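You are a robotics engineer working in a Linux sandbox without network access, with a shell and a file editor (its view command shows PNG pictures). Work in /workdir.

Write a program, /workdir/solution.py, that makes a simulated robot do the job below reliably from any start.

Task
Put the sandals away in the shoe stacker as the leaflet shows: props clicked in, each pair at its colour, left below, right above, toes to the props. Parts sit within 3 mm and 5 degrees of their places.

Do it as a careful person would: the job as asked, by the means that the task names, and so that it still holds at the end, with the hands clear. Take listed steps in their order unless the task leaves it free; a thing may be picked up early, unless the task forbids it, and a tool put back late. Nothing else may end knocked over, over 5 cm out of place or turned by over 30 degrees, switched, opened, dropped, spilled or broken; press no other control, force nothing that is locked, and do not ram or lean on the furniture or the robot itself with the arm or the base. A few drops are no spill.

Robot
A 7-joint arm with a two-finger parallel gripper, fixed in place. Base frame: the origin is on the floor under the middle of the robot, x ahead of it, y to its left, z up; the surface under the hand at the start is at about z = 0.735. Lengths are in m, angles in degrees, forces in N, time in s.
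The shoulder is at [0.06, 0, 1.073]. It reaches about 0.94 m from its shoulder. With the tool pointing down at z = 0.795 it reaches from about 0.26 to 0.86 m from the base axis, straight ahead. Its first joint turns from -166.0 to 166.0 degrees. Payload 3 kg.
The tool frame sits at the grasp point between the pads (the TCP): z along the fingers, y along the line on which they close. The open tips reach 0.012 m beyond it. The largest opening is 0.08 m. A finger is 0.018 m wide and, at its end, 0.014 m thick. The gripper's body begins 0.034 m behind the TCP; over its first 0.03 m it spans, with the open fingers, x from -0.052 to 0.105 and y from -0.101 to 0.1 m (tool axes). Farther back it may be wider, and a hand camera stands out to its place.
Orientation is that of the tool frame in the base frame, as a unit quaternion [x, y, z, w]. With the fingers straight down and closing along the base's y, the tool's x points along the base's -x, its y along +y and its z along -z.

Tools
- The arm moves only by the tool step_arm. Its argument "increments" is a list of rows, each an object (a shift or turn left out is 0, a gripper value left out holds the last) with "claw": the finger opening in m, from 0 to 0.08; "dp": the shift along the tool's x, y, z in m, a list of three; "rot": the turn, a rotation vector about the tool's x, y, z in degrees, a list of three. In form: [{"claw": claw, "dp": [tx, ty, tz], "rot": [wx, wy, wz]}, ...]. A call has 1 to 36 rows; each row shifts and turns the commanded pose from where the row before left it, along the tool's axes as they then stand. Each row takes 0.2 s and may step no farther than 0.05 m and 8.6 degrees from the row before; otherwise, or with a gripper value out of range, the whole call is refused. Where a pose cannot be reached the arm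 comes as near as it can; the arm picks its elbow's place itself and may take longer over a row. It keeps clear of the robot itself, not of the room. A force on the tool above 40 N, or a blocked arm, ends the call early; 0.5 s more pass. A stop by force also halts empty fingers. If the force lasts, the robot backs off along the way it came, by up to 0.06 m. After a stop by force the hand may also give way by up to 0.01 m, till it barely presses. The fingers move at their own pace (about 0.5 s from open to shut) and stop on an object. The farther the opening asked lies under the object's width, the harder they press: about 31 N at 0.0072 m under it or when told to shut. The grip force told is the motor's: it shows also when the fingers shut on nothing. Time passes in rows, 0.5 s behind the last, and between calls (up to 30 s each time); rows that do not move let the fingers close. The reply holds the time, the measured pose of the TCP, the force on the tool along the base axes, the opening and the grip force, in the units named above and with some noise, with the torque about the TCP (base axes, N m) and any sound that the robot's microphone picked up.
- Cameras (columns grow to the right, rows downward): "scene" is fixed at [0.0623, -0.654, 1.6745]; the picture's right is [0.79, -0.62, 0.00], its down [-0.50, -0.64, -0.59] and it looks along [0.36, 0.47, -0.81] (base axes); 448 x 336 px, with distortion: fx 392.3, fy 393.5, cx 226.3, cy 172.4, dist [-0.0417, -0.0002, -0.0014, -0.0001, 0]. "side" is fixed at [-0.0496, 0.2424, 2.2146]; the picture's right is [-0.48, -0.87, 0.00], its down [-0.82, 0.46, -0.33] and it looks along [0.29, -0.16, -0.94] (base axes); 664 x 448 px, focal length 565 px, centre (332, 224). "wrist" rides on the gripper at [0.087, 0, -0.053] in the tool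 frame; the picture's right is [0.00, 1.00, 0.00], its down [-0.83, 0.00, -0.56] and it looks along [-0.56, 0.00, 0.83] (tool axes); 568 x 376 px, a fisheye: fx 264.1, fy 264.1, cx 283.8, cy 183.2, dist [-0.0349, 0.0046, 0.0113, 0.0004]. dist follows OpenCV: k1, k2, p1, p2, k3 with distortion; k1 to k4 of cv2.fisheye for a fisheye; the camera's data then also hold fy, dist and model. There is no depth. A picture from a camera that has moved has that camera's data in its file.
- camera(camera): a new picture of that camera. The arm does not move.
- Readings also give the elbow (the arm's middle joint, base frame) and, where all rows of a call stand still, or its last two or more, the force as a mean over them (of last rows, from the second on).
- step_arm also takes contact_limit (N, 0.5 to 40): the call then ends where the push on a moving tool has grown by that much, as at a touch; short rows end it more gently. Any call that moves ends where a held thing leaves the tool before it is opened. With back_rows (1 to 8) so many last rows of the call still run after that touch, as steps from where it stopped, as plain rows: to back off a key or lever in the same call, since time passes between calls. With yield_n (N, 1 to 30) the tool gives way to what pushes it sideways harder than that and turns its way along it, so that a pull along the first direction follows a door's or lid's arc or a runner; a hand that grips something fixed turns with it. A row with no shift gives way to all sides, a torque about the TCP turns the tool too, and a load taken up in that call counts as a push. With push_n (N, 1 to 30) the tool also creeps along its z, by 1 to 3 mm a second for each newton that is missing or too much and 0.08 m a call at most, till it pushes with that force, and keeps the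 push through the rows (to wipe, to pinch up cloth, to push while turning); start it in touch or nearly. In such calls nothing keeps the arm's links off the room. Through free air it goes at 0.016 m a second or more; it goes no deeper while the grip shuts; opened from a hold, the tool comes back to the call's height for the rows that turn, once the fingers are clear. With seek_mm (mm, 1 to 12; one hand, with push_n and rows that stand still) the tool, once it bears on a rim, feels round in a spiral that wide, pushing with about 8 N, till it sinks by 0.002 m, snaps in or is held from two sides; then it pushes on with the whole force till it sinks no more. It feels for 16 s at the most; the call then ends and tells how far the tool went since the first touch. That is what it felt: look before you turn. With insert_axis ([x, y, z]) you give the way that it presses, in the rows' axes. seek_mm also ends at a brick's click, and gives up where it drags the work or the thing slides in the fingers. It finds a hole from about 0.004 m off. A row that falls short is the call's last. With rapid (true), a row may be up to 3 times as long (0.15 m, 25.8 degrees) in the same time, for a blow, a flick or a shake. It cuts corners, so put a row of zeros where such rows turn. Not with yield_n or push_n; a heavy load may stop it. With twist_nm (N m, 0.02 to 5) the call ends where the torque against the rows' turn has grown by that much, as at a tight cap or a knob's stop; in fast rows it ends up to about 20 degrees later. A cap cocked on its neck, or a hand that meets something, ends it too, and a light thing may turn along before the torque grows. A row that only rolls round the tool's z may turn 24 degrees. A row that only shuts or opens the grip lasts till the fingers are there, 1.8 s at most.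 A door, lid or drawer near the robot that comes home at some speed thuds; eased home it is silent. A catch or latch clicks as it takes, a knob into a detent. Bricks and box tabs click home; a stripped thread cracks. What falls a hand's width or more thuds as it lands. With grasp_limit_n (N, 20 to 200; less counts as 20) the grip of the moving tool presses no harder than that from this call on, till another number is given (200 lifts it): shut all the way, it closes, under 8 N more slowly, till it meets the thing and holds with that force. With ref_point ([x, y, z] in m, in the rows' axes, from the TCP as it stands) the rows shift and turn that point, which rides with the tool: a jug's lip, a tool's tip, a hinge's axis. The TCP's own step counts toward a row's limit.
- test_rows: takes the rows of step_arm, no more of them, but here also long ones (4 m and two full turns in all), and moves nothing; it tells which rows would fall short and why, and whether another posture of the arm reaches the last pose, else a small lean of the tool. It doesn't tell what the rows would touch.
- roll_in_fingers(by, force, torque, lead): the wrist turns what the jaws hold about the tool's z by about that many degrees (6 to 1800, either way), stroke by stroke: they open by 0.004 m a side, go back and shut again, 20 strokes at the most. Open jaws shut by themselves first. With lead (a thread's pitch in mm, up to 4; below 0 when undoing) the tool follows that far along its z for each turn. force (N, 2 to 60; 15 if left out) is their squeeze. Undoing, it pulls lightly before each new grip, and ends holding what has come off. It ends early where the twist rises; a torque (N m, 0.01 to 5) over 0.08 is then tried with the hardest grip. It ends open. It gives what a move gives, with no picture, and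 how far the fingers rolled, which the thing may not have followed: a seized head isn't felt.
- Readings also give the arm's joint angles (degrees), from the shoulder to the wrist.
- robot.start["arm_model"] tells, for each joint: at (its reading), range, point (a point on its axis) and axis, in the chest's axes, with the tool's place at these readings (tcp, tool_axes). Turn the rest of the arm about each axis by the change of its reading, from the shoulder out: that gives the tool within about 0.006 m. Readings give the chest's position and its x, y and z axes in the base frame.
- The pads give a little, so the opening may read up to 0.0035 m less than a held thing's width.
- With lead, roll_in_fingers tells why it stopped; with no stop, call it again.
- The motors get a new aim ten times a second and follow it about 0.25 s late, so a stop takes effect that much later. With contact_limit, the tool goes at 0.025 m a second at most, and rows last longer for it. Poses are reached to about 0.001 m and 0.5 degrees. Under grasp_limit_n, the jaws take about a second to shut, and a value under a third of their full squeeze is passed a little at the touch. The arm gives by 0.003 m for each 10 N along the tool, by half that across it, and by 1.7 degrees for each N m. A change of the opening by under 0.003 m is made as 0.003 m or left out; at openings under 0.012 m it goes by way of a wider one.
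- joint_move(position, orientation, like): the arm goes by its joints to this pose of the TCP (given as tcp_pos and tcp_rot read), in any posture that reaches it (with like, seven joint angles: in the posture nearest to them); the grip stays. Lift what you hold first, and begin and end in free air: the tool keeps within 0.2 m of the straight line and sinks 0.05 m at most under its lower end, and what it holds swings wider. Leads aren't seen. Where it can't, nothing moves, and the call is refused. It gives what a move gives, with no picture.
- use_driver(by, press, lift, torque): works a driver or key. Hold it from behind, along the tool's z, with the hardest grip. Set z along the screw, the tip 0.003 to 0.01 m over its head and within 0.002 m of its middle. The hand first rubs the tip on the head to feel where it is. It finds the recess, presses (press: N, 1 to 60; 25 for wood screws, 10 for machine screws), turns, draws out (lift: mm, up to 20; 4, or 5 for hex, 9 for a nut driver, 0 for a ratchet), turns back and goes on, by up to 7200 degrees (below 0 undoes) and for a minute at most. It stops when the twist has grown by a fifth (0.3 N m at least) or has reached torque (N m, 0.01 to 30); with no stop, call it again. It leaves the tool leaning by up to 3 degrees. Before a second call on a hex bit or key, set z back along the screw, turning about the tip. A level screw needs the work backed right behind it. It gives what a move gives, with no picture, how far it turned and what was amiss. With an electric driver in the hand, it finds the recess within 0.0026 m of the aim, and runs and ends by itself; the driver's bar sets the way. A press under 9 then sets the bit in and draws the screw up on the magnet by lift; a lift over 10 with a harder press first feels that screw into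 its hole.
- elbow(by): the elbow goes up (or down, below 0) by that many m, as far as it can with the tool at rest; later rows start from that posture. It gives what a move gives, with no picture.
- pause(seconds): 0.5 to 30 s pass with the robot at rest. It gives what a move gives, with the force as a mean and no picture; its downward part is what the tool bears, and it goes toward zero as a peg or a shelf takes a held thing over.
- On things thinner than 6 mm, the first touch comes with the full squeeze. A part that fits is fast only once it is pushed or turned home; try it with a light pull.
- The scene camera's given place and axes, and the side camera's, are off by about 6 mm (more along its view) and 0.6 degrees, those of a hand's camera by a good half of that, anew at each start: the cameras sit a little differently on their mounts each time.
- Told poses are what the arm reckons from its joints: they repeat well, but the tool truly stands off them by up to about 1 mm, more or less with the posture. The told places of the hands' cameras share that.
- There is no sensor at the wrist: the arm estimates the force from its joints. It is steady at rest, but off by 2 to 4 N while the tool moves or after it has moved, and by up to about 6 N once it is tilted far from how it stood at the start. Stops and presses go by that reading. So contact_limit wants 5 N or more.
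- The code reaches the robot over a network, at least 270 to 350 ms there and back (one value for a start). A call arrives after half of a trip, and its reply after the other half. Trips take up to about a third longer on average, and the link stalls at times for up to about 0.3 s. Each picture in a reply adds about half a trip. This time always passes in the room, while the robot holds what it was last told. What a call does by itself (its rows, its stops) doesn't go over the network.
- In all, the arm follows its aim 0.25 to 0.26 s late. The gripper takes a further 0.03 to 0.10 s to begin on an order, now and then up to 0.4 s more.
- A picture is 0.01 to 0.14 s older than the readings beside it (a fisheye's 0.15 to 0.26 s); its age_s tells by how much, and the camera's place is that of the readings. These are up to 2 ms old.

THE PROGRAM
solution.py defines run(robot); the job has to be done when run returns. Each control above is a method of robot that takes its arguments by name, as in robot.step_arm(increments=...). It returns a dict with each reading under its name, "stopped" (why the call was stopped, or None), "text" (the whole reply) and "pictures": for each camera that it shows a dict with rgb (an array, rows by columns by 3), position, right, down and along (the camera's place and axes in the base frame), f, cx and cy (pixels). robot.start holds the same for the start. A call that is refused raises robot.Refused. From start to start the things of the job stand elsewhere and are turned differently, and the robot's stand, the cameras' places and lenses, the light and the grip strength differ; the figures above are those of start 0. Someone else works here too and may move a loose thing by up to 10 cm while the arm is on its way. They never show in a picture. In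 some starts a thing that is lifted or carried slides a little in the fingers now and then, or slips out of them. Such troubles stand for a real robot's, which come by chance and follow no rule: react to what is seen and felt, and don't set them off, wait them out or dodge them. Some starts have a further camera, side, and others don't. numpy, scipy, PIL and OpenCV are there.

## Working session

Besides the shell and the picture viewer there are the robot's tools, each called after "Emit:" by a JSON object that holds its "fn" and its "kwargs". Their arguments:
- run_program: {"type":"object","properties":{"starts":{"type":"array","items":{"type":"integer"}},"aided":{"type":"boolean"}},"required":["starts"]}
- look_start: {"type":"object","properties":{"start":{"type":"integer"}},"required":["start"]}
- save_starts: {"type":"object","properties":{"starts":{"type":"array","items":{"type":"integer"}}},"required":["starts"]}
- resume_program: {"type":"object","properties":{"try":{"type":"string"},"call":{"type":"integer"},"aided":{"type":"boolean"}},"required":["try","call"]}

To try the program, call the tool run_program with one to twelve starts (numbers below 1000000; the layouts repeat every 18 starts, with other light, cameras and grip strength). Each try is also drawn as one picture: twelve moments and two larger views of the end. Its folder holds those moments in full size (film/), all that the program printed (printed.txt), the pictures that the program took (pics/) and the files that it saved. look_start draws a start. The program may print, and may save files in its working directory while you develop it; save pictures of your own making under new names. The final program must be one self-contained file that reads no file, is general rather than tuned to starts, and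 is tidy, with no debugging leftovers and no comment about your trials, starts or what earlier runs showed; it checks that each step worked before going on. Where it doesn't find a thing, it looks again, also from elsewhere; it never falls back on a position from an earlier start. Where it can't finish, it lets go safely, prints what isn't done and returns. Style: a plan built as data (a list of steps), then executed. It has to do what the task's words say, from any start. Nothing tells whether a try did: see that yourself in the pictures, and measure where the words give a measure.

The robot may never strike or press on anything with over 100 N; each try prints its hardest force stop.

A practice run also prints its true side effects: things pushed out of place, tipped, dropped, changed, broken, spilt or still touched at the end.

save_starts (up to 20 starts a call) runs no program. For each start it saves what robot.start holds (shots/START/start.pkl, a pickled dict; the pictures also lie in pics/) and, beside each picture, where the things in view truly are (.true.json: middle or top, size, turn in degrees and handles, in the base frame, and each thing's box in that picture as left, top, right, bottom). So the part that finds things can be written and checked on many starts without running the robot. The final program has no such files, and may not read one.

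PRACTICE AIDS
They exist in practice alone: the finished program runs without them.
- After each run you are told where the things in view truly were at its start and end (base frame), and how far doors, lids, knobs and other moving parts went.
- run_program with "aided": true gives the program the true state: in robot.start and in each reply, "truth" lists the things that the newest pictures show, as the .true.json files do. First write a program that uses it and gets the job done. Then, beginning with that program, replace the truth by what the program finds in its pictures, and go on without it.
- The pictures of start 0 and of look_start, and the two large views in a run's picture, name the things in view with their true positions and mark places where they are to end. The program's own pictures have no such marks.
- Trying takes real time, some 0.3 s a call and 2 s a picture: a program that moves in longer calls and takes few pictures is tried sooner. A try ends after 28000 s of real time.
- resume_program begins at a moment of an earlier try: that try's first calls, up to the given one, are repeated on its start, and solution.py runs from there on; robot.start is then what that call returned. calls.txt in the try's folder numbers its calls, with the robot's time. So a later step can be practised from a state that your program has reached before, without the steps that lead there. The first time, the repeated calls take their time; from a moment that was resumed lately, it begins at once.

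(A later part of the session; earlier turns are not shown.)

```bash
cd /workdir; cat src/e_scene.py
```

```text
# --------------------------------------------------------------------------------------- scene

TABLE_Z = 735.0
BOARD_Z, BAY_Z = TABLE_Z + 8, TABLE_Z + 22.5

# pose: the hand in the part's frame. opening, closing, parting: what the fingers are told before, for and
# after the grip. foam: the width of what they squash, if anything. cost: how much less good it is than the best.
# arc: further poses through which the hand goes, with the part swivelling between its pads, to lay it down.
Grip = namedtuple('Grip', 'pose opening closing parting foam cost arc', defaults=[0, 0, ()])
# pose: midway between two faces, with its y axis across them. width: their distance. soft: whether they give.
Pinch = namedtuple('Pinch', 'pose width soft', defaults=[False])
# grips: for putting it in. pinches: where else it can be held. rests: the attitudes in which it may lie, upright
# first. twins: poses of it that are as good. echoes: wrong poses that look much like the right one.
# sag: extra room to leave under it when it is carried. upenders: grips for turning it over.
Kind = namedtuple('Kind', 'name shape grips pinches rests twins echoes sag upenders', defaults=[()])
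TILTS = [pose(), *(pose(pitch=pitch) for pitch in (-15, 15)), *(pose(roll=roll) for roll in (-80, -50, -25, 25, 50, 80))]


def leaning(x, y, z, pitches):
    """Hand poses over a point, facing either way; a leaning hand is raised so that its tips go no deeper."""
    return [pose(x, y, z + 9 * abs(np.sin(np.radians(p))) + 12 * (np.cos(np.radians(p)) - 1), yaw, p)
            for p in pitches for yaw in (0, 180)]


def ranked(grips, worst):
    return [grip._replace(cost=worst * rank / len(grips)) for rank, grip in enumerate(grips)]


def prop_kind():
    grips = [Grip(pose(z=z, pitch=pitch), 80, 0, 76) for pitch in (0, -12, 12) for z in (52, 58)]
    pinches = [*(Pinch(pose(z=z), 69.4) for z in (57, 42, 26)), Pinch(pose(z=5), 39.3),
               *(Pinch(pose(0, y, z, yaw=90), 15.1) for y in (0, -22, 22) for z in (55, 40, 25)),
               *(Pinch(pose(0, y, 32, roll=90), 64.1) for y in (0, -10, 10))]
    rests = [pose(), pose(37, 0, 7.8, pitch=90), pose(0, 37, 35, roll=90)]
    return Kind('prop', PROP, ranked(grips, 1), pinches, rests, [pose(), pose(yaw=180)], [], 20)


def deck_kind():
    grips = [Grip(G, opening, 0, 66) for opening in (74, 66) for x in (-15, -5, -27, 6, -40, 18, -53, 32, -65, 45)
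             for G in leaning(x, 0, 13.2, (0, -12, 12, -25))]
    pinches = [*(Pinch(pose(x, 0, 5), 57.6) for x in range(-96, 97, 32)),
               *(Pinch(pose(-107.8, y, z, yaw=90), 5.6) for y in (0, -17, 17) for z in (14.5, 18))]
    echoes = [pose(x, yaw=yaw) @ pose(-3.6 * (yaw > 0)) for yaw in (0, 180) for x in (0, -20, 20)][1:]
    return Kind('deck', DECK, ranked(grips, 9), pinches, [pose()], [pose()], echoes, 30)


def sandal_kind(colour, side):
    grips = [Grip(G, opening, 31, 56, 44.8) for opening in (68, 56) for x in (-21, -37, -8, -53)
             for G in leaning(x, 2.2 * side, 13.5, (0, -12, 12, -25))]
    grips += [Grip(G, 76, 44, 70, 57.5) for G in leaning(36, 0, 19, (0, -15, 15, -30))]
    pinches = [*(Pinch(pose(x, 2.2 * side, 6), 44.8, True) for x in (-56, -35, -14)), Pinch(pose(36, 0, 12), 57.5, True),
               *(Pinch(pose(37, y, z, yaw=90), 33) for y, z in ((0, 33), (-15, 30), (15, 30)))]
    arc = [pose(-80, pitch=rise) @ pose(132, 0, 14, pitch=-rise - lean)
           for rise, lean in ((70, 82), (55, 82), (42, 80), (28, 60), (14, 38), (0, 15))]
    upenders = [Grip(pose(52, 0, 14, pitch=pitch), 76, 43, 70, 56.5, 0, arc) for pitch in (-128, -136, -144)]
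    name = f"{'left' if side > 0 else 'right'} {colour} sandal"
    return Kind(name, sandal_shape(COLOURS[colour], side), ranked(grips, 9), pinches,
                [pose(), pose(0, 0, 32.5, pitch=14, roll=180)], [pose()], [], 30, upenders)


def all_grips(kind):
    """The usual grips, and those at each pinch from all round, for a part that lies awkwardly."""
    grips, middle = list(kind.grips), kind.shape.solids[:, :3, 3].mean(0)
    for pinch, (depth, shallow), (margin, narrow) in product(kind.pinches, ((2, 0), (8, 1)), ((18, 0), (8, 1.5))):
        opening, foam = min(pinch.width + margin, 80), pinch.width * pinch.soft
        cost = 4 + shallow + narrow + norm(pinch.pose[:3, 3] - middle) / 60
        grips += [Grip(pinch.pose @ pose(yaw=yaw, pitch=pitch) @ pose(z=depth), opening,
                       max(foam - 13.5, 0), min(opening, pinch.width + 15), foam, cost)
                  for yaw in (0, 180) for pitch in np.arange(0, 360, 11.25)]
    return grips


def grips_for(kind, rest):
    """The grips in which a part can be put on a flat top in this attitude."""
    body = np.concatenate([PALM, fingers(80)])
    return [grip._replace(cost=grip.cost + leaning_cost(rest @ grip.pose)) for grip in all_grips(kind)
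            if corners(rest @ grip.pose @ body)[:, 2].min() > -2]


def leaning_cost(hand):
    return (slant(hand) / 45) ** 2


class Part:
    """A thing to be put in. Once it is seated, by a step of the plan, it rides with the base.

    last is where it was before it was lost; drift is how far off its aim it comes to lie when it is let go.
    """

    def __init__(self, kind):
        self.kind, self.pose, self.last, self.seated, self.clicked = kind, None, None, None, False
        self.drift = np.zeros(6)

    def solids(self):
        return self.pose @ self.kind.shape.solids

    def lose(self):
        """Note that it is no longer where it was."""
        self.pose, self.last, self.seated, self.clicked = None, self.pose, None, False


def merit(shape, T, share, count, views):
    """How well a fitted pose is borne out, by its edges and its colours (0 to 1)."""
    shape = facing(shape, T)
    weights = np.array([abs(weight) for _, _, weight in shape.patches])
    return 0.7 * share * min(1, count / 45) + 0.3 * likeness(shape, T[None], views)[0] @ weights / weights.sum()


def misfit(A, B):
    """The distance and the angle between two poses of a part. Height, which pictures tell least well, counts half."""
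    miss = offset(A, B)
    return norm(miss[:3] * (1, 1, 0.5)), norm(miss[3:])


class Scene:
    """Where the base, the board, the leaflet and the parts are, as far as the pictures have shown."""

    def __init__(self):
        self.base = self.board = self.leaflet = self.grey = None
        self.mount, self.bays = np.eye(4), {}
        kinds = [prop_kind()] * 3 + [deck_kind()] * 3 + [sandal_kind(c, s) for c in COLOURS for s in (1, -1)]
        self.parts = [Part(kind) for kind in kinds]

    def others(self, *but):
        return [part for part in self.parts if part.pose is not None and part not in but]

    def lost(self):
        return [part for part in self.parts if part.pose is None]

    def solids(self, *but):
        """The boxes of everything that stands on the board, but for the parts named."""
        fixed = [T @ shape.solids for T, shape in ((self.base, BASE), (self.leaflet, LEAFLET)) if T is not None]
        return np.concatenate([np.zeros((0, 4, 4)), *fixed, *(part.solids() for part in self.others(*but))])

    def over(self, solids, *but, depth=5.0):
        """The parts that reach this far into or over these boxes, but for those named."""
        above = np.concatenate([pose(z=z) @ solids for z in range(5, 90, 6)])
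        return [part for part in self.others(*but) if not part.clicked and gap(part.solids(), above) < -depth
                and (not part.seated or part.solids()[:, 2, 3].min() > solids[:, 2, 3].min())]

    def ground(self):
        """The boxes of the table, the board and the wall at the table's left end."""
        if self.board is None:
            return boxes((250, 1200, -900, 900, 0, TABLE_Z))
        table = boxes((-200, 600, -900, 700, -60, -8), (-600, 600, 585, 700, -60, 600))
        return self.board @ np.concatenate([BOARD.solids, table])

    def stacker(self):
        """The base and the parts seated on it, as one shape."""
        whole = joined((BASE, pose()), *((p.kind.shape, inv(self.base) @ p.pose) for p in self.others() if p.seated))
        patches = [(points[~hidden(points + 2 * UP, 2000 * UP, whole.solids)], tint, weight)
                   for points, tint, weight in whole.patches if weight > 0]
        return whole._replace(patches=[patch for patch in patches if len(patch[0])])

    def move_base(self, seen):
        """Take over where on the board the base was seen, and what is seated on it."""
        base = pose(*seen[:2, 3], self.base[2, 3], heading(seen))
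        for part in self.others():
            if part.seated:
                part.pose = base @ inv(self.base) @ part.pose
        self.base = base

    def sight_base(self, views):
        """The base's pose as these views show it, or None if it is not about where it was."""
        loose = [box for part in self.others() if not part.seated for box in part.solids()]
        T, share, count = fit(self.stacker(), self.base, views, (4, 4, 1.5, 0.3, 0.3, 1.5), loose,
                              (14, 8, 5, 3, 3, 2, 2))
        if count < 60 or share < 0.5:
            return None
        self.move_base(T)
        return T

    def find_base(self, views, frame, half):
        """Search the views for the base; True if it is found."""
        shape = BASE if self.base is None else self.stacker()
        found = []
        for _, T in Survey(views, frame, half).candidates(shape, np.eye(4), 4, turns=72):
            T = home_in(shape, T, views, np.array((5, 5, 1, 0.1, 0.1, 3)))
            found.append(fit(shape, T, views, (8, 8, 5, 0.5, 0.5, 4), reaches=(8, 6, 4, 3, 3, 2)))
        T, share, count = max(found, key=lambda result: result[1])
        if share < 0.55 or count < 200:
            return False
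        if self.base is None:
            self.base = at_height(T, BAY_Z)
        self.move_base(T)
        return True

    def calibrate(self, views):
        """Find how the camera sits on its mount, from views of the base with the hand turned about."""
        marks, sightings = lattice((-100, 0, 100), (-130, 0, 130), (0,)), []
        for view in views:
            T, share, count = fit(BASE, self.base, [view], (8, 8, 5, 1, 1, 2), reaches=(14, 8, 5, 3, 3, 2, 2))
            if share > 0.6 and count > 300:
                sightings.append((view, view.project(apply(T, marks)), view.sees(apply(T, marks))))

        def misses(x):
            points = apply(self.base @ pose(*x[6:]), marks)
            rows = [(view.project(points, view.told @ nudge(x[:6])) - at)[seen] for view, at, seen in sightings]
            return np.r_[np.concatenate(rows, None), x[:3] / 6, x[3:6] / 0.6, self.base[2, 3] + x[8] - BAY_Z]

        if len(sightings) < 4:
            return False
        best = least_squares(misses, np.zeros(10), loss='soft_l1', f_scale=0.5)
        if np.median(abs(best.fun)) > 0.6:
            return False
        self.mount, self.base = nudge(best.x[:6]), self.base @ pose(*best.x[6:])
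        for view in views:
            view.camera = view.told @ self.mount
        return True

    def read_colours(self, views):
        """Take the grey of the board beside the base, and then each bay's colour; True if all three show."""
        beside = apply(self.base, lattice(range(-200, 110, 10), [*range(-440, -165, 10), *range(170, 445, 10)], (-14.5,)))
        colours = np.vstack([sample(view.rgb, view.project(beside)[None])[0][view.sees(beside)] for view in views])
        self.grey = np.percentile(colours, 40, axis=0)
        for _ in range(3):
            self.grey = np.median(colours[abs(np.log((colours + 3) / (self.grey + 3))).max(1) < 0.25], axis=0)
        for view in views:
            view.classify(self.grey)
        frame = Shape(None, [(BAY_FRAME, tint, 1) for tint in COLOURS.values()], None)
        marks = likeness(frame, np.array([self.base @ pose(y=y) for y in BAYS]), views)
        bays = {list(COLOURS)[row.argmax()]: y for row, y in zip(marks, BAYS)}
        self.bays = bays if len(bays) == len(BAYS) else {}
        return bool(self.bays)

    def find_board_and_leaflet(self, views):
        """Search for both near the base; True if both are found."""
        guess = home_in(BOARD, self.base @ pose(-50, 0, -14.5), views, np.array((30, 30, 0.1, 0.1, 0.1, 4)))
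        self.board, share, _ = fit(BOARD, guess, views, (20, 20, 0.1, 0.1, 0.1, 3), self.solids(), (16, 12, 8, 5, 3, 3))
        found = []
        for _, T in Survey(views, self.board @ pose(300, -80, -8), (200, 360)).candidates(LEAFLET, pose(yaw=-40), 8, 16, 80):
            T = home_in(LEAFLET, T, views, np.array((4, 4, 0.1, 0.1, 0.1, 4)))
            found.append(fit(LEAFLET, T, views, (5, 5, 1, 0.3, 0.3, 5)))
        T, leaflet_share, count = max(found, key=lambda result: result[1])
        if leaflet_share > 0.7 and count > 60:
            self.leaflet = T
        return share > 0.4 and self.leaflet is not None

    def sight(self, part, guess, views, doubt, echoes=True, reaches=(12, 8, 5, 3, 3, 2, 2)):
        """Fit a part from a guess and from its echoes: the best pose, its share of edges found, their count."""
        kind, others = part.kind, self.solids(part)
        best = fit(kind.shape, guess, views, doubt, others, reaches)
        if echoes and kind.echoes:
            fits = [best] + [fit(kind.shape, best[0] @ E, views, doubt, others, (4, 3, 2)) for E in kind.echoes]
            best = max(fits, key=lambda f: merit(kind.shape, *f, views) + 0.03 * (f is fits[0]))
        return best

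    def is_gone(self, part, views):
        """Whether the views show that the part is not where it was."""
        _, share, count = self.sight(part, part.pose, views, (1.5, 1.5, 1, 1, 1, 1.5), False, (5, 3, 2))
        return count > 50 and share < 0.35

    def check(self, views):
        """Follow the parts that are still about where they were, and forget where the others were."""
        for part in sorted(self.others(), key=lambda part: -part.pose[2, 3]):
            if part.clicked or (part.seated and self.over(part.solids(), part)):
                continue
            T, share, count = self.sight(part, part.pose, views, (3, 3, 1, 1.5, 1.5, 3), reaches=(6, 4, 3, 2, 2))
            distance, angle = misfit(part.pose, T)
            if count >= 60 and share < 0.5:
                part.lose()
            elif count >= 60 and (not part.seated or distance > 1.8 or angle > 3):
                part.pose, part.seated = T, None

    def trace(self, part, survey, attitudes, doubt):
        """Fit a part from the poses that a survey offers, the likeliest first; yields each merit and pose."""
        shape, views = part.kind.shape, survey.views
        guesses = [guess for attitude in attitudes for guess in survey.candidates(shape, attitude, 10)]
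        tried = np.zeros((1, *shape.patches[0][0].shape))
        for _, guess in sorted(guesses, key=lambda guess: -guess[0]):
            points = apply(guess, shape.patches[0][0])
            if norm(tried - points, axis=2).mean(1).min() > 12 and self.could_lie(part, guess, 10):
                tried = np.concatenate([tried, [points]])
                T, share, count = self.sight(part, home_in(shape, guess, views, doubt), views, doubt)
                yield merit(shape, T, share, count, views) * (count > 80 and self.could_lie(part, T, 5)), T

    def search_board(self, views):
        """Look for the parts whose places are not known, flat on the board."""
        survey, doubt = Survey(views, self.board @ pose(80), (300, 620)), np.array((4, 4, 1.5, 1.5, 1.5, 5))
        found = [(mark, T, part.kind) for part in {part.kind.name: part for part in self.lost()}.values()
                 for mark, T in self.trace(part, survey, part.kind.rests[:1], doubt)]
        for mark, T, kind in sorted(found, key=lambda result: -result[0]):
            waiting = [part for part in self.lost() if part.kind is kind]
            if waiting and mark > 0.62 and self.could_lie(waiting[0], T, 5):
                waiting[0].pose = T

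    def search_stray(self, part, views, least):
        """Look for a part that may lie anyhow on anything, first near its last place."""
        kind, doubt = part.kind, np.array((5, 5, 7, 10, 10, 7))
        attitudes = [raised(T, z - corners(T @ kind.shape.solids)[:, 2].min())
                     for T in (tilt @ rest for rest in kind.rests for tilt in TILTS) for z in range(0, 91, 15)]
        alike = [box for other in self.others() if other.kind is kind for box in other.solids()]
        views = [view.without([*alike, *self.leaflet @ LEAFLET.solids]) for view in views]
        areas = [] if part.last is None else [(pose(*part.last[:2, 3], BOARD_Z), (160, 160))]
        best = None
        for area in [*areas, (self.board @ pose(80), (300, 620))]:
            for count, (mark, T) in enumerate(islice(self.trace(part, Survey(views, *area), attitudes, doubt), 160)):
                if mark > least:
                    best, least = T, mark
                if least > 0.74 and count > 15:
                    return self.identify(best, views, part)
            least += 0.06 * (best is not None)
        if best is not None:
            self.identify(best, views, part)

    def identify(self, T, views, likeliest):
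        """Give a pose at which something was found to the lost part that suits it best."""
        def suits(part):
            seen = self.sight(part, T, views, (2, 2, 2, 2, 2, 2), False)
            return merit(part.kind.shape, *seen, views) + 0.01 * (part is likeliest)

        max(self.lost(), key=suits).pose = T

    def search(self, views, least):
        """Look for the lost parts, from the top down, and accept what has at least this merit.

        A part whose last place is covered is taken to be still there.
        """
        if not self.others():
            self.search_board(views)
        for part in sorted(self.lost(), key=lambda part: 0 if part.last is None else -part.last[2, 3]):
            if part.pose is None and part.last is not None and self.over(part.last @ part.kind.shape.solids):
                part.pose = part.last
            if part.pose is None:
                self.search_stray(part, views, least)

    def could_lie(self, part, T, slack):
        """Whether a lost part could lie at this pose: on something, and not in anything."""
        solids, ground, base = T @ part.kind.shape.solids, self.ground(), self.base @ BASE.solids
        if gap(solids, np.concatenate([ground, base[:1], self.leaflet @ LEAFLET.solids])) < -slack:
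            return False
        if any(gap(solids, other.solids()) < -slack - 5 * (other.kind is not part.kind) for other in self.others()):
            return False
        known = [(other.last if other.pose is None else other.pose, other.kind.shape) for other in self.parts if other is not part]
        bearers = [place @ shape.solids for place, shape in known if place is not None]
        return gap(solids, np.concatenate([ground, base, *bearers])) < 1.5 * slack
```

```bash
cd /workdir; cat src/f_hand.py
```

```text
# ------------------------------------------------------------------------------------ handling

# Hand poses for looking: for the base, in the robot's frame; all round, in the base's frame; where a part was lost.
OVERVIEWS = [pose(60, yaw=yaw) @ pose(390, 0, 1060, pitch=-20) for yaw in (22, -22, 62, -62)]
LOOKOUTS = [pose(-40, 320, 250, 0, -24), pose(0, 310, 200, 0, 2), pose(-60, 60, 200, 80, -15),
            pose(-30, 0, 250, 0, -22), pose(-30, 0, 130, 0, 5), pose(-60, -60, 200, -80, -15),
            pose(0, -310, 200, 0, 2), pose(-40, -320, 250, 0, -24)]
FURTHER_LOOKOUTS = [pose(-60, -400, 240, -70, -22), pose(-110, -100, 170, 30, -30), pose(40, 0, 200, 0, -10),
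                    pose(-110, 100, 170, -30, -30), pose(-60, 400, 240, 70, -22)]
CLOSE_LOOKOUTS = [pose(yaw=yaw) @ pose(-20, 0, 150) for yaw in (-70, 0, 70)]
STAND_OFF = pose(-25, 0, 80)
# How a part may have slid and swung in the fingers, and the space between their pads.
SLIDES = [pose(x, 0, z, pitch=pitch) for x, z, pitch in
          product((0, -6, 6), range(0, -36, -7), (0, -6, 6, -13, 13, -21, 21, -30, 30, -40, 40))]
PINCH = boxes((-9, 9, -40, 40, -10, 10))

# A way to take a part. at: its pose, or the twin of it that the grip is meant for.
Way = namedtuple('Way', 'strain at grip')


class Handler:
    """Looks at things, takes hold of them, carries them and sets them down."""

    def __init__(self, robot):
        self.robot, self.arm, self.scene = robot, Arm(robot), Scene()
        self.held = self.grip = self.load = None

    def body(self):
        """The boxes of the hand and of what it holds, in the hand's frame."""
        load = [self.load @ self.held.kind.shape.solids] if self.held else []
        return np.concatenate([PALM, fingers(self.arm.opening), *load])

    def route(self, goal, turn):
        """A way to the goal: up, across at the lowest height that is clear, and down."""
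        start, eased = self.arm.hand, self.arm.linkage.eased
        body = sagging = self.body()
        things, ground = self.scene.solids(self.held), self.scene.ground()
        hanging = max(T[2, 3] - corners(T @ body)[:, 2].min() for T in (start, goal))
        if self.held:
            sagged = inv(start) @ raised(start @ self.load, -self.held.kind.sag)
            sagging = np.concatenate([body, sagged @ self.held.kind.shape.solids])

        def climb(foot, z):
            top = eased(at_height(foot, max(foot[2, 3], z)))
            knee = at_height(foot, min(foot[2, 3] + 22, top[2, 3]))
            slope = between(knee, top, step=20)
            if norm(top[:2, 3] - foot[:2, 3]) < 1 or any(gap(T @ body, things) < 4 for T in slope):
                return [foot, *between(foot, at_height(foot, top[2, 3]), step=20)]
            return [foot, knee, *slope]

        for z in BOARD_Z + 50 + hanging + np.arange(0, 350, 8):
            up, down = climb(start, z), climb(goal, z)
            stops = [up[-1], *map(eased, between(up[-1], down[-1], turn)), down[-1]]
            across = [up[-1], *(T for A, B in zip(stops, stops[1:]) for T in between(A, B, step=40))]
            if all(gap(T @ sagging, things) > 18 and gap(T @ sagging, ground) > 0 for T in across):
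                return up[1:] + across + down[-2::-1]
        return None

    def travel(self, goal):
        if abs(self.arm.joints[2]) > 55 and self.arm.linkage.twist(self.arm.linkage.solve(goal)) < 1.5:
            self.regroup(goal)
        for regrouped in (False, True):
            for turn in self.arm.turns(goal):
                path = self.route(goal, turn)
                if path and self.arm.can_follow(path):
                    return self.arm.follow(path)
            if not regrouped:
                self.regroup(goal)
        raise OutOfReach('there is no clear way within reach')

    def regroup(self, goal):
        """Take a posture that suits the goal, in free air high over the table."""
        linkage = self.arm.linkage
        distance, bearing = linkage.polar(self.scene.base if self.scene.base is not None else goal)
        home = pose(*linkage.points[0, :2], yaw=bearing) @ pose(np.clip(distance - 70, 420, 600), 0, 1080)
        turn, goal_turn = (wrap(bearing - linkage.polar(T)[1]) for T in (self.arm.hand, goal))
        path = self.route(pose(*home[:3, 3], heading(self.arm.hand) + turn), turn)
        if path is None:
            raise OutOfReach('there is no clear way up')
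        self.arm.follow(path)
        self.arm.swing(pose(*home[:3, 3], heading(goal) + goal_turn))

    def look(self):
        picture = self.robot.camera(camera='wrist')['pictures']['wrist']
        view = View(picture, self.arm.hand, fingers(self.arm.opening), self.scene.mount)
        view.classify(0.6 * np.median(view.rgb, axis=(0, 1)) if self.scene.grey is None else self.scene.grey)
        return view

    def look_from(self, T):
        """Take a picture from this pose, or from one higher up or nearer in that can be had."""
        T, linkage = T.copy(), self.arm.linkage
        while gap(T @ self.body(), self.scene.solids()) < 20:
            T = raised(T, 10)
        for _ in range(20):
            joints = linkage.solve(T)
            if joints is not None and joints[3] < FOLDED + 1 and gap(T @ self.body(), self.scene.ground()) > 5:
                break
            T[:2, 3] += (linkage.points[0, :2] - T[:2, 3]) * np.copysign(0.03, linkage.polar(T)[0] - 420)
        self.travel(T)
        return self.look()

    def find_base(self):
        self.scene.base = None
        for overview in OVERVIEWS:
            self.arm.glide(at_height(self.arm.hand, overview[2, 3]))
            if self.scene.find_base([self.look_from(overview)], overview @ pose(pitch=20) @ pose(z=BAY_Z - 1060), (330, 520)):
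                return
        raise Trouble('the base is not to be seen')

    def survey(self):
        """Look all round, and bring the scene up to date."""
        scene, views = self.scene, []
        if not scene.bays:
            self.find_base()
        for lookouts, least in ((LOOKOUTS, 0.7), (FURTHER_LOOKOUTS, 0.55)):
            middle = scene.base if scene.leaflet is None else scene.board @ pose(50, 0, 14.5)
            lasts = [pose(*part.last[:2, 3], BAY_Z, heading(middle)) for part in scene.lost() if part.last is not None]
            for T in [*(last @ T for last in lasts for T in CLOSE_LOOKOUTS), *(middle @ T for T in lookouts)]:
                with suppress(OutOfReach):
                    views.append(self.look_from(T))
            if not scene.bays and not (scene.calibrate(views) and scene.read_colours(views)):
                continue
            if scene.sight_base(views) is None and not scene.find_base(views, middle, (200, 250)):
                continue
            if scene.leaflet is None and not scene.find_board_and_leaflet(views):
                continue
            scene.check(views)
            scene.search(views, least)
            if not scene.lost() or lookouts is FURTHER_LOOKOUTS:
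                return
        raise Trouble('the stacker and its leaflet could not be made out')

    def strain(self, part, at, grip, opening, *but):
        """How awkward it is to have the part at this pose in this grip; infinite if it cannot be."""
        hand, body = at @ grip.pose, np.concatenate([PALM, fingers(opening)])
        if corners(hand @ body)[:, 2].min() < TABLE_Z - 2:
            return np.inf
        if any(gap(backed(hand, h) @ body, at @ part.kind.shape.solids) < 1 for h in (0, 15, 35)):
            return np.inf
        things = np.concatenate([self.scene.solids(part, *but), self.scene.ground()])
        room = min(gap(backed(hand, h) @ body, things) for h in (4, 20, 45))
        if room < 2:
            return np.inf
        linkage, twist = self.arm.linkage, 0
        for T in (hand, backed(hand, 25), linkage.eased(raised(hand, 75))):
            joints = linkage.solve(T)
            if joints is None or gap(linkage.forearm(joints), things) < 10:
                return np.inf
            twist = max(twist, linkage.twist(joints))
        return 3 * max(0, 5 - room) + twist

    def ways(self, part, at, grips, target=None, but=()):
        """The ways to take a part that lies at a pose, for a target if one is given; the least awkward first."""
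        hopes = [Way(grip.cost + leaning_cost(at @ twin @ grip.pose), at @ twin, grip)
                 for grip in grips for twin in part.kind.twins]
        found = []
        for way in sorted(hopes, key=lambda way: way.strain):
            while found and found[0].strain <= way.strain:
                yield found.pop(0)
            strain = way.strain + self.strain(part, way.at, way.grip, way.grip.opening, *but)
            if target is not None and strain < np.inf:
                strain += self.strain(part, target, way.grip, way.grip.parting, *but)
            if strain < np.inf:
                found = sorted([*found, way._replace(strain=strain)], key=lambda way: way.strain)
        yield from found

    def spots(self, part, rest, near, shun=None):
        """Free spots on the board for a part in this attitude: the roomy before the tight, the near before the far."""
        board, solids, others = self.scene.board, part.kind.shape.solids, self.scene.solids(part)
        places = sorted((board @ pose(x, y) for x in range(-140, 141, 20) for y in range(-400, 401, 25)),
                        key=lambda T: sum(norm(T[:3, 3] - N[:3, 3]) for N in near))
        roomy, tight = [], []
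        for T in (place @ pose(yaw=yaw) @ rest for place in places for yaw in range(0, 360, 30)):
            if (abs(corners(inv(board) @ T @ solids)[:, :2]) < (172, 445)).all():
                room = min(gap(T @ solids, others), 60 if shun is None else gap(T @ solids, shun) - 35)
                if room > 6:
                    (roomy if room > 20 else tight).append(T)
        return roomy[::len(roomy) // 120 + 1] + tight[::len(tight) // 80 + 1]

    def stopover(self, part, target=None, shun=None):
        """A way to take a part, and a free spot from which it gets on towards the target; or None."""
        kind, best, least = part.kind, None, np.inf
        righting = [*grips_for(kind, kind.rests[0]), *kind.upenders]
        for rest in kind.rests:
            upright = rest is kind.rests[0]
            ways = list(islice(self.ways(part, part.pose, righting if upright else grips_for(kind, rest)), 14))
            spots = self.spots(part, rest, [T for T in (part.pose, target) if T is not None], shun) if ways else []
            for (rank, spot), way in product(enumerate(spots), ways):
                strain = rank / 6 + way.strain
                if strain < least:
                    strain += max(self.strain(part, spot, way.grip._replace(pose=G), way.grip.parting)
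                                  for G in way.grip.arc or [way.grip.pose])
                if strain < least:
                    onward = self.ways(part, spot, kind.grips, target) if upright else self.ways(part, spot, righting)
                    strain += next((then.strain for then in onward), np.inf)
                if strain < least:
                    best, least = (way, spot), strain
            if best:
                return best
        return None

    def find_closely(self, part, hand):
        """Stand off from a hand pose at a part, find the part's pose, and see that its neighbours have stayed."""
        views = [self.look_from(hand @ STAND_OFF)]
        T, share, count = self.scene.sight(part, part.pose, views, (6, 6, 2, 2, 2, 6))
        if merit(part.kind.shape, T, share, count, views) < (0.6 if slant(T) < 15 else 0.5):
            part.lose()
            raise Trouble(f'the {part.kind.name} is not where it was')
        part.pose = T
        for other in self.scene.others(part):
            if not other.seated and gap(other.solids(), part.solids()) < 60 and self.scene.is_gone(other, views):
                raise Trouble(f'the {other.kind.name} has been moved')

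    def approach(self, part, way):
        """Go up to a part; False if the grip no longer suits once the part is seen closely."""
        part.pose = way.at
        self.find_closely(part, way.at @ way.grip.pose)
        return self.strain(part, part.pose, way.grip, way.grip.opening) < np.inf

    def advance(self, goal, forces, slack):
        """Go slowly to a pose, with more force after a stop; False if the hand stays more than the slack above it."""
        for force in forces:
            self.arm.feel(goal, force, step=3.5)
            if self.arm.hand[2, 3] - goal[2, 3] < slack:
                return True
        return False

    def pick(self, part, grip):
        arm, goal = self.arm, part.pose @ grip.pose
        self.grip = grip
        arm.set_fingers(grip.opening)
        self.travel(backed(goal, 40 if arm.linkage.polar(goal)[0] > 300 else 25))
        if not self.advance(goal, (8, 10), 4):
            raise Trouble(f'the fingers met something at the {part.kind.name}')
        if arm.stopped:
            arm.glide(backed(arm.hand, 1))
        arm.set_fingers(grip.closing)
        if not arm.has_something():
            raise Trouble(f'the fingers missed the {part.kind.name}')
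        part.seated, arm.holding = None, True
        self.held, self.load = part, inv(arm.hand) @ part.pose

    def sight_load(self, views):
        """Find how the held part sits in the fingers, in which it may have slid or swung; False if unclear."""
        part, hand = self.held, self.arm.hand
        squash = self.arm.opening / self.grip.foam if self.grip.foam else 1
        shape = joined((facing(part.kind.shape, hand @ self.load), np.diag([1, squash, 1, 1]) @ self.load))
        doubt, others = (3, 1.5, 3, 1.5, 4, 2), self.scene.solids(part)
        fits = [fit(shape, hand, views, doubt, others, (8, 5, 3, 2, 2))]
        if fits[0][1] < 0.75:
            fits += [fit(shape, hand @ slide, views, doubt, others, (12, 8, 5, 3, 2, 2))
                     for slide in SLIDES if gap(slide @ shape.solids, PINCH) < 0]
        T, share, count = max(fits, key=lambda f: merit(shape, *f, views) + 0.06 * (f is fits[0]))
        if share < 0.45 or count < 30:
            return False
        # Squashed foam looks turned although the pads hold it straight.
        self.load = nudge(offset(hand, T) * (1, 1, 1, 1, 1, not self.grip.foam)) @ self.load
        part.pose = hand @ self.load
        return True

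    def line_up(self, place, hovers):
        """Bring the held part over a place on the base, by sight; returns the hand's pose for that place."""
        (high, low), name = hovers, self.held.kind.name
        goal, hover = self.scene.base @ place @ inv(self.load), high
        self.travel(raised(goal, hover))
        for _ in range(6):
            views = [self.look()]
            seen, base = self.sight_load(views), self.scene.sight_base(views)
            slide = offset(self.grip.pose, inv(self.load))
            if not seen or norm(slide[:3]) > 14 or norm(slide[3:]) > 20:
                raise Trouble(f'the {name} has shifted too far in the fingers')
            if base is None:
                raise Trouble('the base is not where it was')
            before, goal = goal, base @ place @ inv(self.load)
            if gap(raised(goal, 4) @ PALM, self.scene.solids(self.held)) < 0:
                raise Trouble(f'there is no room for the hand to put the {name} in')
            change = abs(offset(before, goal)).max()
            if hover == low and change < 1:
                break
            hover = low if change < 4 else high
            self.arm.glide(raised(goal, hover))
        self.arm.settle(raised(goal, low))
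        return goal

    def lower(self, goal):
        """Let the held part down until it bears; False if that is well above the goal."""
        return self.advance(raised(goal, -1.5), (6, 9), 4.5)

    def click_in(self, goal):
        """Push the held part into its socket until it snaps; False if it stays on the rim."""
        arm = self.arm
        arm.sounds = ''
        arm.feel(goal, 10, step=2)
        if 'snap' not in arm.sounds and arm.hand[2, 3] - goal[2, 3] > 6:
            arm.send([{}] * 8, push_n=25, seek_mm=3, insert_axis=(-UP @ (arm.hand @ TO_TOOL)[:3, :3]).tolist())
        if 'snap' not in arm.sounds and arm.hand[2, 3] - goal[2, 3] > 8:
            return False
        for force in (25, 30):
            if 'snap' not in arm.sounds:
                arm.send([{}] * 10, push_n=force)
        self.held.clicked = arm.sounds.rfind('snap') > arm.sounds.rfind('pop')
        return True

    def release(self):
        self.held, self.arm.holding = None, False
        self.arm.set_fingers(self.grip.parting)

    def set_down(self, spot):
        """Put the held part on a spot of the board."""
        part, arc = self.held, [spot @ G for G in self.grip.arc]
        if arc:
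            self.travel(arc[0])
            for T in arc[1:]:
                self.arm.feel(T, 15, step=5)
        else:
            self.travel(raised(spot @ inv(self.load), 45))
            if self.sight_load([self.look()]):
                with suppress(OutOfReach):
                    self.travel(raised(spot @ inv(self.load), 15))
            self.advance(raised(spot @ inv(self.load), -20), (7, 9), 28)
        part.pose = spot
        self.release()
        self.find_closely(part, self.arm.hand)

    def let_go(self):
        """After trouble: put down what is still held, and draw the open hand up."""
        arm, part = self.arm, self.held
        with suppress(Trouble, self.robot.Refused):
            if part and arm.has_something():
                self.grip = grip = self.grip._replace(pose=inv(self.load), arc=())
                spots = (spot for rest in part.kind.rests for spot in self.spots(part, rest, [arm.hand]))
                spot = next((spot for spot in spots if self.strain(part, spot, grip, grip.parting) < 8), None)
                if spot is not None:
                    self.set_down(spot)
        if self.held:
            arm.holding, part.pose = False, arm.hand @ self.load
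            if arm.has_something():
                arm.feel(at_height(arm.hand, TABLE_Z), 8)
            self.release()
            part.lose()
        if self.grip and arm.opening < self.grip.parting - 3:
            arm.set_fingers(self.grip.parting)
        arm.send(arm.rows(between(arm.hand, at_height(arm.hand, max(arm.hand[2, 3], BAY_Z + 150)), step=15)))
```

```bash
cd /workdir; cat debug.py flip.py; cat t36.py t42.py t40.py; ls runs | tail -20; ls cases
```

```text
# ======== development only
import pickle as _pickle, time as _time, traceback as _tb, zlib as _zlib
np.set_printoptions(precision=1, suppress=True, linewidth=200)
_real_run = run
_LOG = []
_STATE = {'t': 0, 'n': 0, 'pic': 0, 'truth': None, 'job': None}
def log(*a):
    _LOG.append('[%3d p%d %5.1f] ' % (_STATE['n'], _STATE['pic'], _STATE['t']) + ' '.join(str(x) for x in a))
class Recorder:
    def __init__(s, robot):
        s._r = robot; s.start = robot.start; s.Refused = robot.Refused; s.tape = [('start', {}, s._pack(robot.start))]
    def _pack(s, r):
        r = dict(r); r['pictures'] = {k: dict(p, rgb=cv2.imencode('.png', p['rgb'])[1].tobytes()) for k, p in r.get('pictures', {}).items() if k == 'wrist'}; return r
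    def __getattr__(s, name):
        def call(**kw):
            try: r = getattr(s._r, name)(**kw)
            except s.Refused as e:
                s.tape.append((name, kw, 'REFUSED ' + str(e))); log('REFUSED', name, e); raise
            s.tape.append((name, kw, s._pack(r)))
            _STATE['n'] += 1
            _STATE['t'] = r.get('time', _STATE['t'])
            if name == 'camera': _STATE['pic'] += 1
            if r.get('truth') and name == 'camera': _STATE['truth'] = r['truth']
            if name == 'test_rows':
                if 'fall short' in r['text']: log('   test:', r['text'][r['text'].find('(row'):][:90].replace('\n', ' '))
            elif name != 'camera':
                extra = [l[:110] for l in r['text'].split('\n') if not l.startswith(('time', 'tcp_', 'ft_force', 'moment', 'grip_w', 'grasp_f', 'joint', 'elbow', 'chest', 'stops so', 'mean force'))]
                if extra: log('   >>', name, extra, 'F', r.get('ft_force'))
            return r
        return call
def _truth(name, T):
    tr = _STATE['truth']
    if not tr: return ''
    key = {'prop': 'deck prop', 'deck': 'stacker deck', 'base': 'stacker base'}.get(name) or name.split()[1]
    c = {'prop': (0, 0, 37.5), 'deck': (0, 0, 10.4), 'base': (0, 0, 6)}.get(name, (0, 0, 19.8))
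    p = apply(T, np.array([c], float))[0]
    ts = [t for t in tr if t['name'].startswith(key)]
    if not ts: return 'truth: not in view'
    t = min(ts, key=lambda t: norm(np.array(t['centre']) * 1000 - p))
    yaw = t['yaw'] + (0 if 'sandal' in name else 90); dy = wrap(heading(T) - yaw)
    if name == 'prop': dy = (dy + 90) % 180 - 90
    return 'err %s yaw %.1f tilt %.1f/%s' % ((p - np.array(t['centre']) * 1000) @ pose(yaw=heading(T))[:3, :3], dy, slant(T), t['tilt'])
def _six(T): return np.r_[T[:3, 3], heading(T), np.degrees(np.arcsin(T[2, 0])), np.degrees(np.arcsin(T[2, 1]))]
def _hook(cls, name, after=None, before=None):
    f = getattr(cls, name)
    def g(self, *a, **k):
        if before: before(self, *a, **k)
        t = _time.process_time(); r = f(self, *a, **k); _STATE['dt'] = _time.process_time() - t
        if after: after(self, r, *a, **k)
        return r
    setattr(cls, name, g)
def _parts(sc):
    for p in sc.parts:
        log('     ', p.kind.name, 'MISSING' if p.pose is None else (_six(inv(sc.base) @ p.pose), 'seated' if p.seated else '', _truth(p.kind.name, p.pose)))
def _sight(sc, r, part, guess, views, *a, **k):
    if len(views) == 1 or tuple(a[0]) == (3, 3, 1, 1.5, 1.5, 3):
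        log('   sight', part.kind.name, 'share %.2f n %d merit %.2f' % (r[1], r[2], merit(part.kind.shape, *r, views)), 'moved', offset(guess, r[0]), _truth(part.kind.name, r[0]) if len(views) == 1 else '')
_hook(Scene, 'sight', _sight)
_hook(Scene, 'sight_base', lambda sc, r, *a: log('   base', None if r is None else (_six(inv(_STATE['b0']) @ r), _truth('base', r)), 'share %.2f n %d' % _STATE['fit'][1:]), lambda sc, *a: _STATE.update(b0=sc.base))
_hook(Scene, 'find_base', lambda sc, r, *a: log('find_base', r, None if sc.base is None else (_six(sc.base), _truth('base', sc.base)), '%.1fs' % _STATE['dt']))
_hook(Scene, 'calibrate', lambda sc, r, *a: log('calibrate', r, offset(np.eye(4), sc.mount).round(2).tolist(), _six(sc.base), _truth('base', sc.base)))
_hook(Scene, 'read_colours', lambda sc, r, *a: log('colours', r, sc.grey, sc.bays))
_hook(Scene, 'find_board_and_leaflet', lambda sc, r, *a: log('board', r, _six(inv(sc.base) @ sc.board), None if sc.leaflet is None else _six(inv(sc.base) @ sc.leaflet)))
_hook(Scene, 'search', lambda sc, r, v, least: log('search', len(sc.others()), '%.1fs' % _STATE['dt']))
_hook(Handler, 'survey', lambda h, r: _parts(h.scene), lambda h: log('SURVEY'))
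_hook(Handler, 'regroup', None, lambda h, g: log('REGROUP', h.arm.joints))
_hook(Handler, 'stopover', lambda h, r, p, *a: log('stopover', p.kind.name, None if r is None else (_six(r[0].grip.pose), _six(inv(h.scene.base) @ r[1])), '%.1fs' % _STATE['dt']))
_hook(Handler, 'approach', None, lambda h, p, w: log(' approach', p.kind.name, _six(inv(h.scene.base) @ p.pose), 'grip', _six(w.grip.pose), 'lean %.0f' % slant(w.at @ w.grip.pose), w.grip.opening, 'strain %.1f' % w.strain))
_hook(Handler, 'pick', lambda h, r, p, g: log(' picked', offset(p.pose @ g.pose, h.arm.hand), 'w %.1f f %.1f' % (h.arm.opening, h.arm.squeeze), h.arm.joints.round()))
_hook(Handler, 'sight_load', lambda h, r, v: log('   load', r, offset(h.grip.pose, inv(h.load)), 'fits', _STATE['fits'] - _STATE['f0'], 'first %.2f n %d' % _STATE['hist'][_STATE['f0']], 'best %.2f' % max(x[0] for x in _STATE['hist'][_STATE['f0']:]), _truth(h.held.kind.name, h.held.pose)), lambda h, v: _STATE.update(f0=_STATE['fits']))
_hook(Handler, 'line_up', lambda h, r, *a: log(' lined up', offset(r, h.arm.hand), h.arm.joints.round()))
_hook(Job, 'obstacle', lambda j, r, p, *a: log('obstacle to', p.kind.name, ':', r.kind.name, bool(r.seated), '%.1fs' % _STATE['dt']))
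_hook(Handler, 'set_down', lambda h, r, s: log(' set down'), lambda h, s: log(' setting down', h.held.kind.name, 'arc' if h.grip.arc else ''))
_hook(Handler, 'lower', lambda h, r, g: log(' lowered', r, offset(g, h.arm.hand)))
_hook(Handler, 'click_in', lambda h, r, g: log(' click', r, h.held.clicked, offset(g, h.arm.hand)))
_hook(Handler, 'let_go', None, lambda h: log('TROUBLE', _tb.format_exc().strip().split('\n')[-1], _six(h.arm.hand), 'w %.1f' % h.arm.opening))
_hook(Arm, 'settle', lambda a, r, g: log('   settled in', _STATE['n'] - _STATE['n0'], offset(g, a.hand).round(2).tolist()), lambda a, g: _STATE.update(n0=_STATE['n']))
_hook(Job, 'attempt', None, lambda j, s: log('STEP', s.part, s.bay))
_hook(Job, 'inspect', lambda j, r, p, s, h: log(' INSPECT', s.part, s.bay, bool(p.seated), min((offset(j.scene.base @ j.place(s) @ t, p.pose) for t in p.kind.twins), key=norm)))
_hook(Job, 'work', None, lambda j: _STATE.update(job=j))
_CASES = []
def _state(job):
    sc = job.scene
    return dict(base=sc.base, board=sc.board, leaflet=sc.leaflet, grey=sc.grey, mount=sc.mount, bays=sc.bays, n=_STATE['n'], pic=_STATE['pic'],
        parts=[(p.pose, None if not p.seated else [s is p.seated for s in PLAN].index(True), p.clicked, p.last) for p in sc.parts])
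_hook(Handler, 'survey', lambda h, r: _CASES[-1].append(_state(h)), lambda h: _CASES.append([_state(h)]))
_fit = fit
def fit(*a, **k):
    _STATE['fit'] = r = _fit(*a, **k); _STATE['fits'] += 1; _STATE['hist'].append(r[1:]); return r
_STATE.update(fits=0, hist=[]); MOST_MISHAPS = 7
def run(robot):
    rec = Recorder(robot); t0 = _time.process_time()
    try: _real_run(rec)
    except Exception:
        log(_tb.format_exc()); print(_tb.format_exc()[-600:])
    finally:
        log('END cpu %.0f' % (_time.process_time() - t0))
        if type(robot).__name__ != 'Tape':
            open('log.txt', 'w').write('\n'.join(_LOG) + '\n'); _pickle.dump(rec.tape, open('tape.pkl', 'wb')); _pickle.dump(_CASES, open('cases.pkl', 'wb'))
        print('calls', _STATE['n'], 'pics', _STATE['pic'], 'time', _STATE['t'])


# ======== development only: lays sandals sole up on purpose, to exercise turning them over
MOST_MISHAPS = 14
_attempt = Job.attempt
_FLIPPED = set()
_END = pose(70, 0, 22) @ pose(pitch=-60) @ pose(roll=180) @ pose(-80)
def _flip_plan(self, part, seed):
    side = 1 if part.kind.name.startswith('left') else -1
    grips = [Grip(pose(-53, 2.2 * side, 16, pitch=p) @ pose(yaw=y), 68, 31, 68, 44.8, -p / 10) for p in (30, 25, 18, 10) for y in (0, 180)]
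    spots = self.spots(part, pose(), [part.pose]); np.random.default_rng(seed).shuffle(spots)
    for way in self.ways(part, part.pose, grips):
        for s in spots:
            if self.strain(part, s @ _END, way.grip, 68) < 2: return way, s
    return None, None
def _flip_attempt(self, step):
    if 'sandal' in step.part and step.part not in _FLIPPED and step.part in ('left yellow sandal', 'left blue sandal', 'right red sandal', 'right blue sandal'):
        _FLIPPED.add(step.part)
        part = [p for p in self.scene.others() if p.kind.name == step.part][0]
        way, spot = _flip_plan(self, part, len(_FLIPPED))
        if spot is not None and self.approach(part, way):
            log('FLIP', step.part, _six(inv(self.scene.base) @ spot))
            self.pick(part, way.grip); self.travel(spot @ _END @ way.grip.pose); self.release(); part.pose = spot; part.lose()
            raise Trouble('flipped on purpose')
        log('NO FLIP', step.part, way is not None)
    return _attempt(self, step)
Job.attempt = _flip_attempt
def _tilts(h, *a):
    seen = {}
    for v in _STATE.pop('truths', []):
        for t in v: seen[t['name'], tuple(np.round(t['centre'], 2))] = t
    for t in seen.values():
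        if t['tilt'] > 16: log('TILTED', t['name'], t['tilt'], apply(inv(h.scene.base), np.array([t['centre']]) * 1000)[0], t['yaw'], t['foot_top_z'])
_hook(Handler, 'look', lambda h, v: _STATE.setdefault('truths', []).append(_STATE['truth'] or []))
_hook(Handler, 'survey', _tilts, lambda h: _STATE.pop('truths', None))
"""t36.py RUN[:k,k]...: stray search and planning on recorded surveys"""
from dev import *
from t34 import Start
def restore(job,st,lost=True):
    sc=job.scene
    for k in ('base','board','leaflet','grey','mount','bays'): setattr(sc,k,st[k])
    for p,(T,i,c,last) in zip(sc.parts,st['parts']):
        p.pose,p.seated,p.clicked,p.last=T,None if i is None else PLAN[i],c,last if T is None else None
def case(run,k,R=None,n=8):
    C=pickle.load(open(f'cases/{run}.pkl','rb')); R=R or recorded(run); job=Job(Start(run)); restore(job,C[k][0]); sc=job.scene
    V=[mkview(r,sc) for r in R[C[k][0]['pic']:C[k][0]['pic']+(n if run>'014' else 6)]]
    return job,V
if __name__=='__main__':
  for arg in sys.argv[1:]:
    run=arg.split(':')[0]; C=pickle.load(open(f'cases/{run}.pkl','rb')); R=recorded(run)
    for k in ([int(x) for x in arg.split(':')[1].split(',')] if ':' in arg else range(1,len(C))):
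        job,V=case(run,k,R); sc=job.scene
        if len(V)<6: continue
        t=time.process_time(); sc.sight_base(V); sc.check(V); lost=sc.lost()
        if not lost: continue
        sc.search(V,0.55); t=time.process_time()-t
        for p in lost:
            if p.pose is None: print(run,k,p.kind.name,'MISSING','%.0fs'%t,flush=True); continue
            _,sh,n=sc.sight(p,p.pose,V,(1,1,1,1,1,1),False,(2,)); t1=time.process_time()
            top=job.blocker(p,p.pose); f=None if top else job.stopover(p); w=f and f[0]; extra=six(inv(sc.base)@f[1]).round().astype(int).tolist() if f else ''
            if not top and not f:
                try: extra='obstacle '+job.obstacle(p,p.pose,all_grips(p.kind)).kind.name
                except Trouble as e: extra=str(e)
            print(run,k,p.kind.name[:9],six(inv(sc.base)@p.pose).round().astype(int).tolist(),'m %.2f'%merit(p.kind.shape,p.pose,sh,n,V),terr(p.kind.name,p.pose,V),'%.0fs'%t,'UNDER '+top.kind.name if top else '',
                  'way',w and ('%.1f'%w.strain,six(w.grip.pose).round().astype(int).tolist(),round(w.grip.opening)),extra,'%.0fs'%(time.process_time()-t1),flush=True)
        pickle.dump([(p.pose,p.seated and PLAN.index(p.seated) if False else [s is p.seated for s in PLAN].index(True) if p.seated else None,p.clicked,p.last) for p in sc.parts],open(f'cases/{run}_{k}.parts','wb'))
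from t36 import *
job,V=case('016_start79',4,n=11); sc=job.scene
sc.sight_base(V); sc.check(V); p=sc.lost()[0]
t=time.process_time(); sc.search(V,0.55); print(time.process_time()-t)
print(six(inv(sc.base)@p.pose),slant(p.pose),terr(p.kind.name,p.pose,V))
for v in [V]+[[x] for x in V[:8]]:
    T,sh,n=sc.sight(p,p.pose,v,(2,2,2,2,2,2)); print('%.2f %d %.2f'%(sh,n,merit(p.kind.shape,T,sh,n,v)),offset(p.pose,T))
for _ in range(6):
    t=time.process_time(); f=job.stopover(p); print(time.process_time()-t)
    if not f:
        o=job.obstacle(p,p.pose,all_grips(p.kind)); g=job.stopover(o,shun=p.solids()); print('obstacle',o.kind.name,six(inv(sc.base)@g[1])); o.pose,o.seated=g[1],None; continue
    print(f[0].strain,six(f[0].grip.pose),slant(f[0].grip.pose),bool(f[0].grip.arc),six(inv(sc.base)@f[1]),slant(f[1]))
    p.pose=f[1]
    if slant(p.pose)<5: break
from t36 import *
job,V=case('016_start87',5,n=11); sc=job.scene
sc.sight_base(V); sc.check(V)
for p in sc.parts: print(p.kind.name, None if p.pose is None else six(inv(sc.base)@p.pose), terr(p.kind.name,p.pose,V) if p.pose is not None else six(inv(sc.base)@p.last))
p=sc.lost()[0]
ts=[t for v in V for t in v.truth if t['name'].startswith('blue') and t['centre'][1]>0]; t=ts[0]; print(t)
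g=pose(*np.array(t['centre'])*1000,t['yaw'])@pose(z=-19.8)
T,sh,n=sc.sight(p,g,V,(5,5,7,10,10,7)); print(six(inv(sc.base)@T),sh,n,merit(p.kind.shape,T,sh,n,V),terr(p.kind.name,T,V))
for o in sc.others(): print(o.kind.name,gap(T@p.kind.shape.solids,o.solids()).round(1) if gap(T@p.kind.shape.solids,o.solids())<60 else '')
print(gap(T@p.kind.shape.solids,sc.ground()), sc.could_lie(p,T,5))
016_start72
016_start73
016_start74
016_start75
016_start77
016_start79
016_start80
016_start82
016_start84
016_start86
016_start87
016_start89
017_start100
017_start92
017_start95
017_start97
018_start100
018_start92
018_start96
018_start97
012_start8.pkl
012_start8_2.parts
012_start8_2.ref
013_start32.pkl
013_start32_1.parts
014_start36.pkl
014_start36_1.parts
014_start36_2.parts
014_start36_3.parts
014_start37.pkl
014_start37_3.parts
014_start38.pkl
014_start38_1.parts
014_start38_2.parts
014_start39.pkl
014_start39_1.parts
014_start39_2.parts
014_start39_3.parts
014_start39_4.parts
014_start39_5.parts
014_start39_6.parts
014_start39_7.parts
014_start40.pkl
014_start40_1.parts
014_start40_2.parts
014_start40_3.parts
014_start41.pkl
014_start44.pkl
014_start46.pkl
014_start46_1.parts
014_start46_2.parts
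014_start46_3.parts
014_start46_4.parts
014_start46_5.parts
014_start46_6.parts
014_start46_7.parts
014_start48.pkl
014_start48_1.parts
014_start48_2.parts
014_start48_3.parts
014_start48_5.parts
014_start48_6.parts
014_start48_7.parts
014_start48_8.parts
014_start48_9.parts
014_start50.pkl
014_start50_1.parts
014_start50_2.parts
014_start50_3.parts
014_start50_4.parts
014_start50_5.parts
014_start50_6.parts
014_start50_7.parts
014_start50_7.ref
014_start53.pkl
016_start75.pkl
016_start79.pkl
016_start87.pkl
016_start89.pkl
a.log
b.log
```

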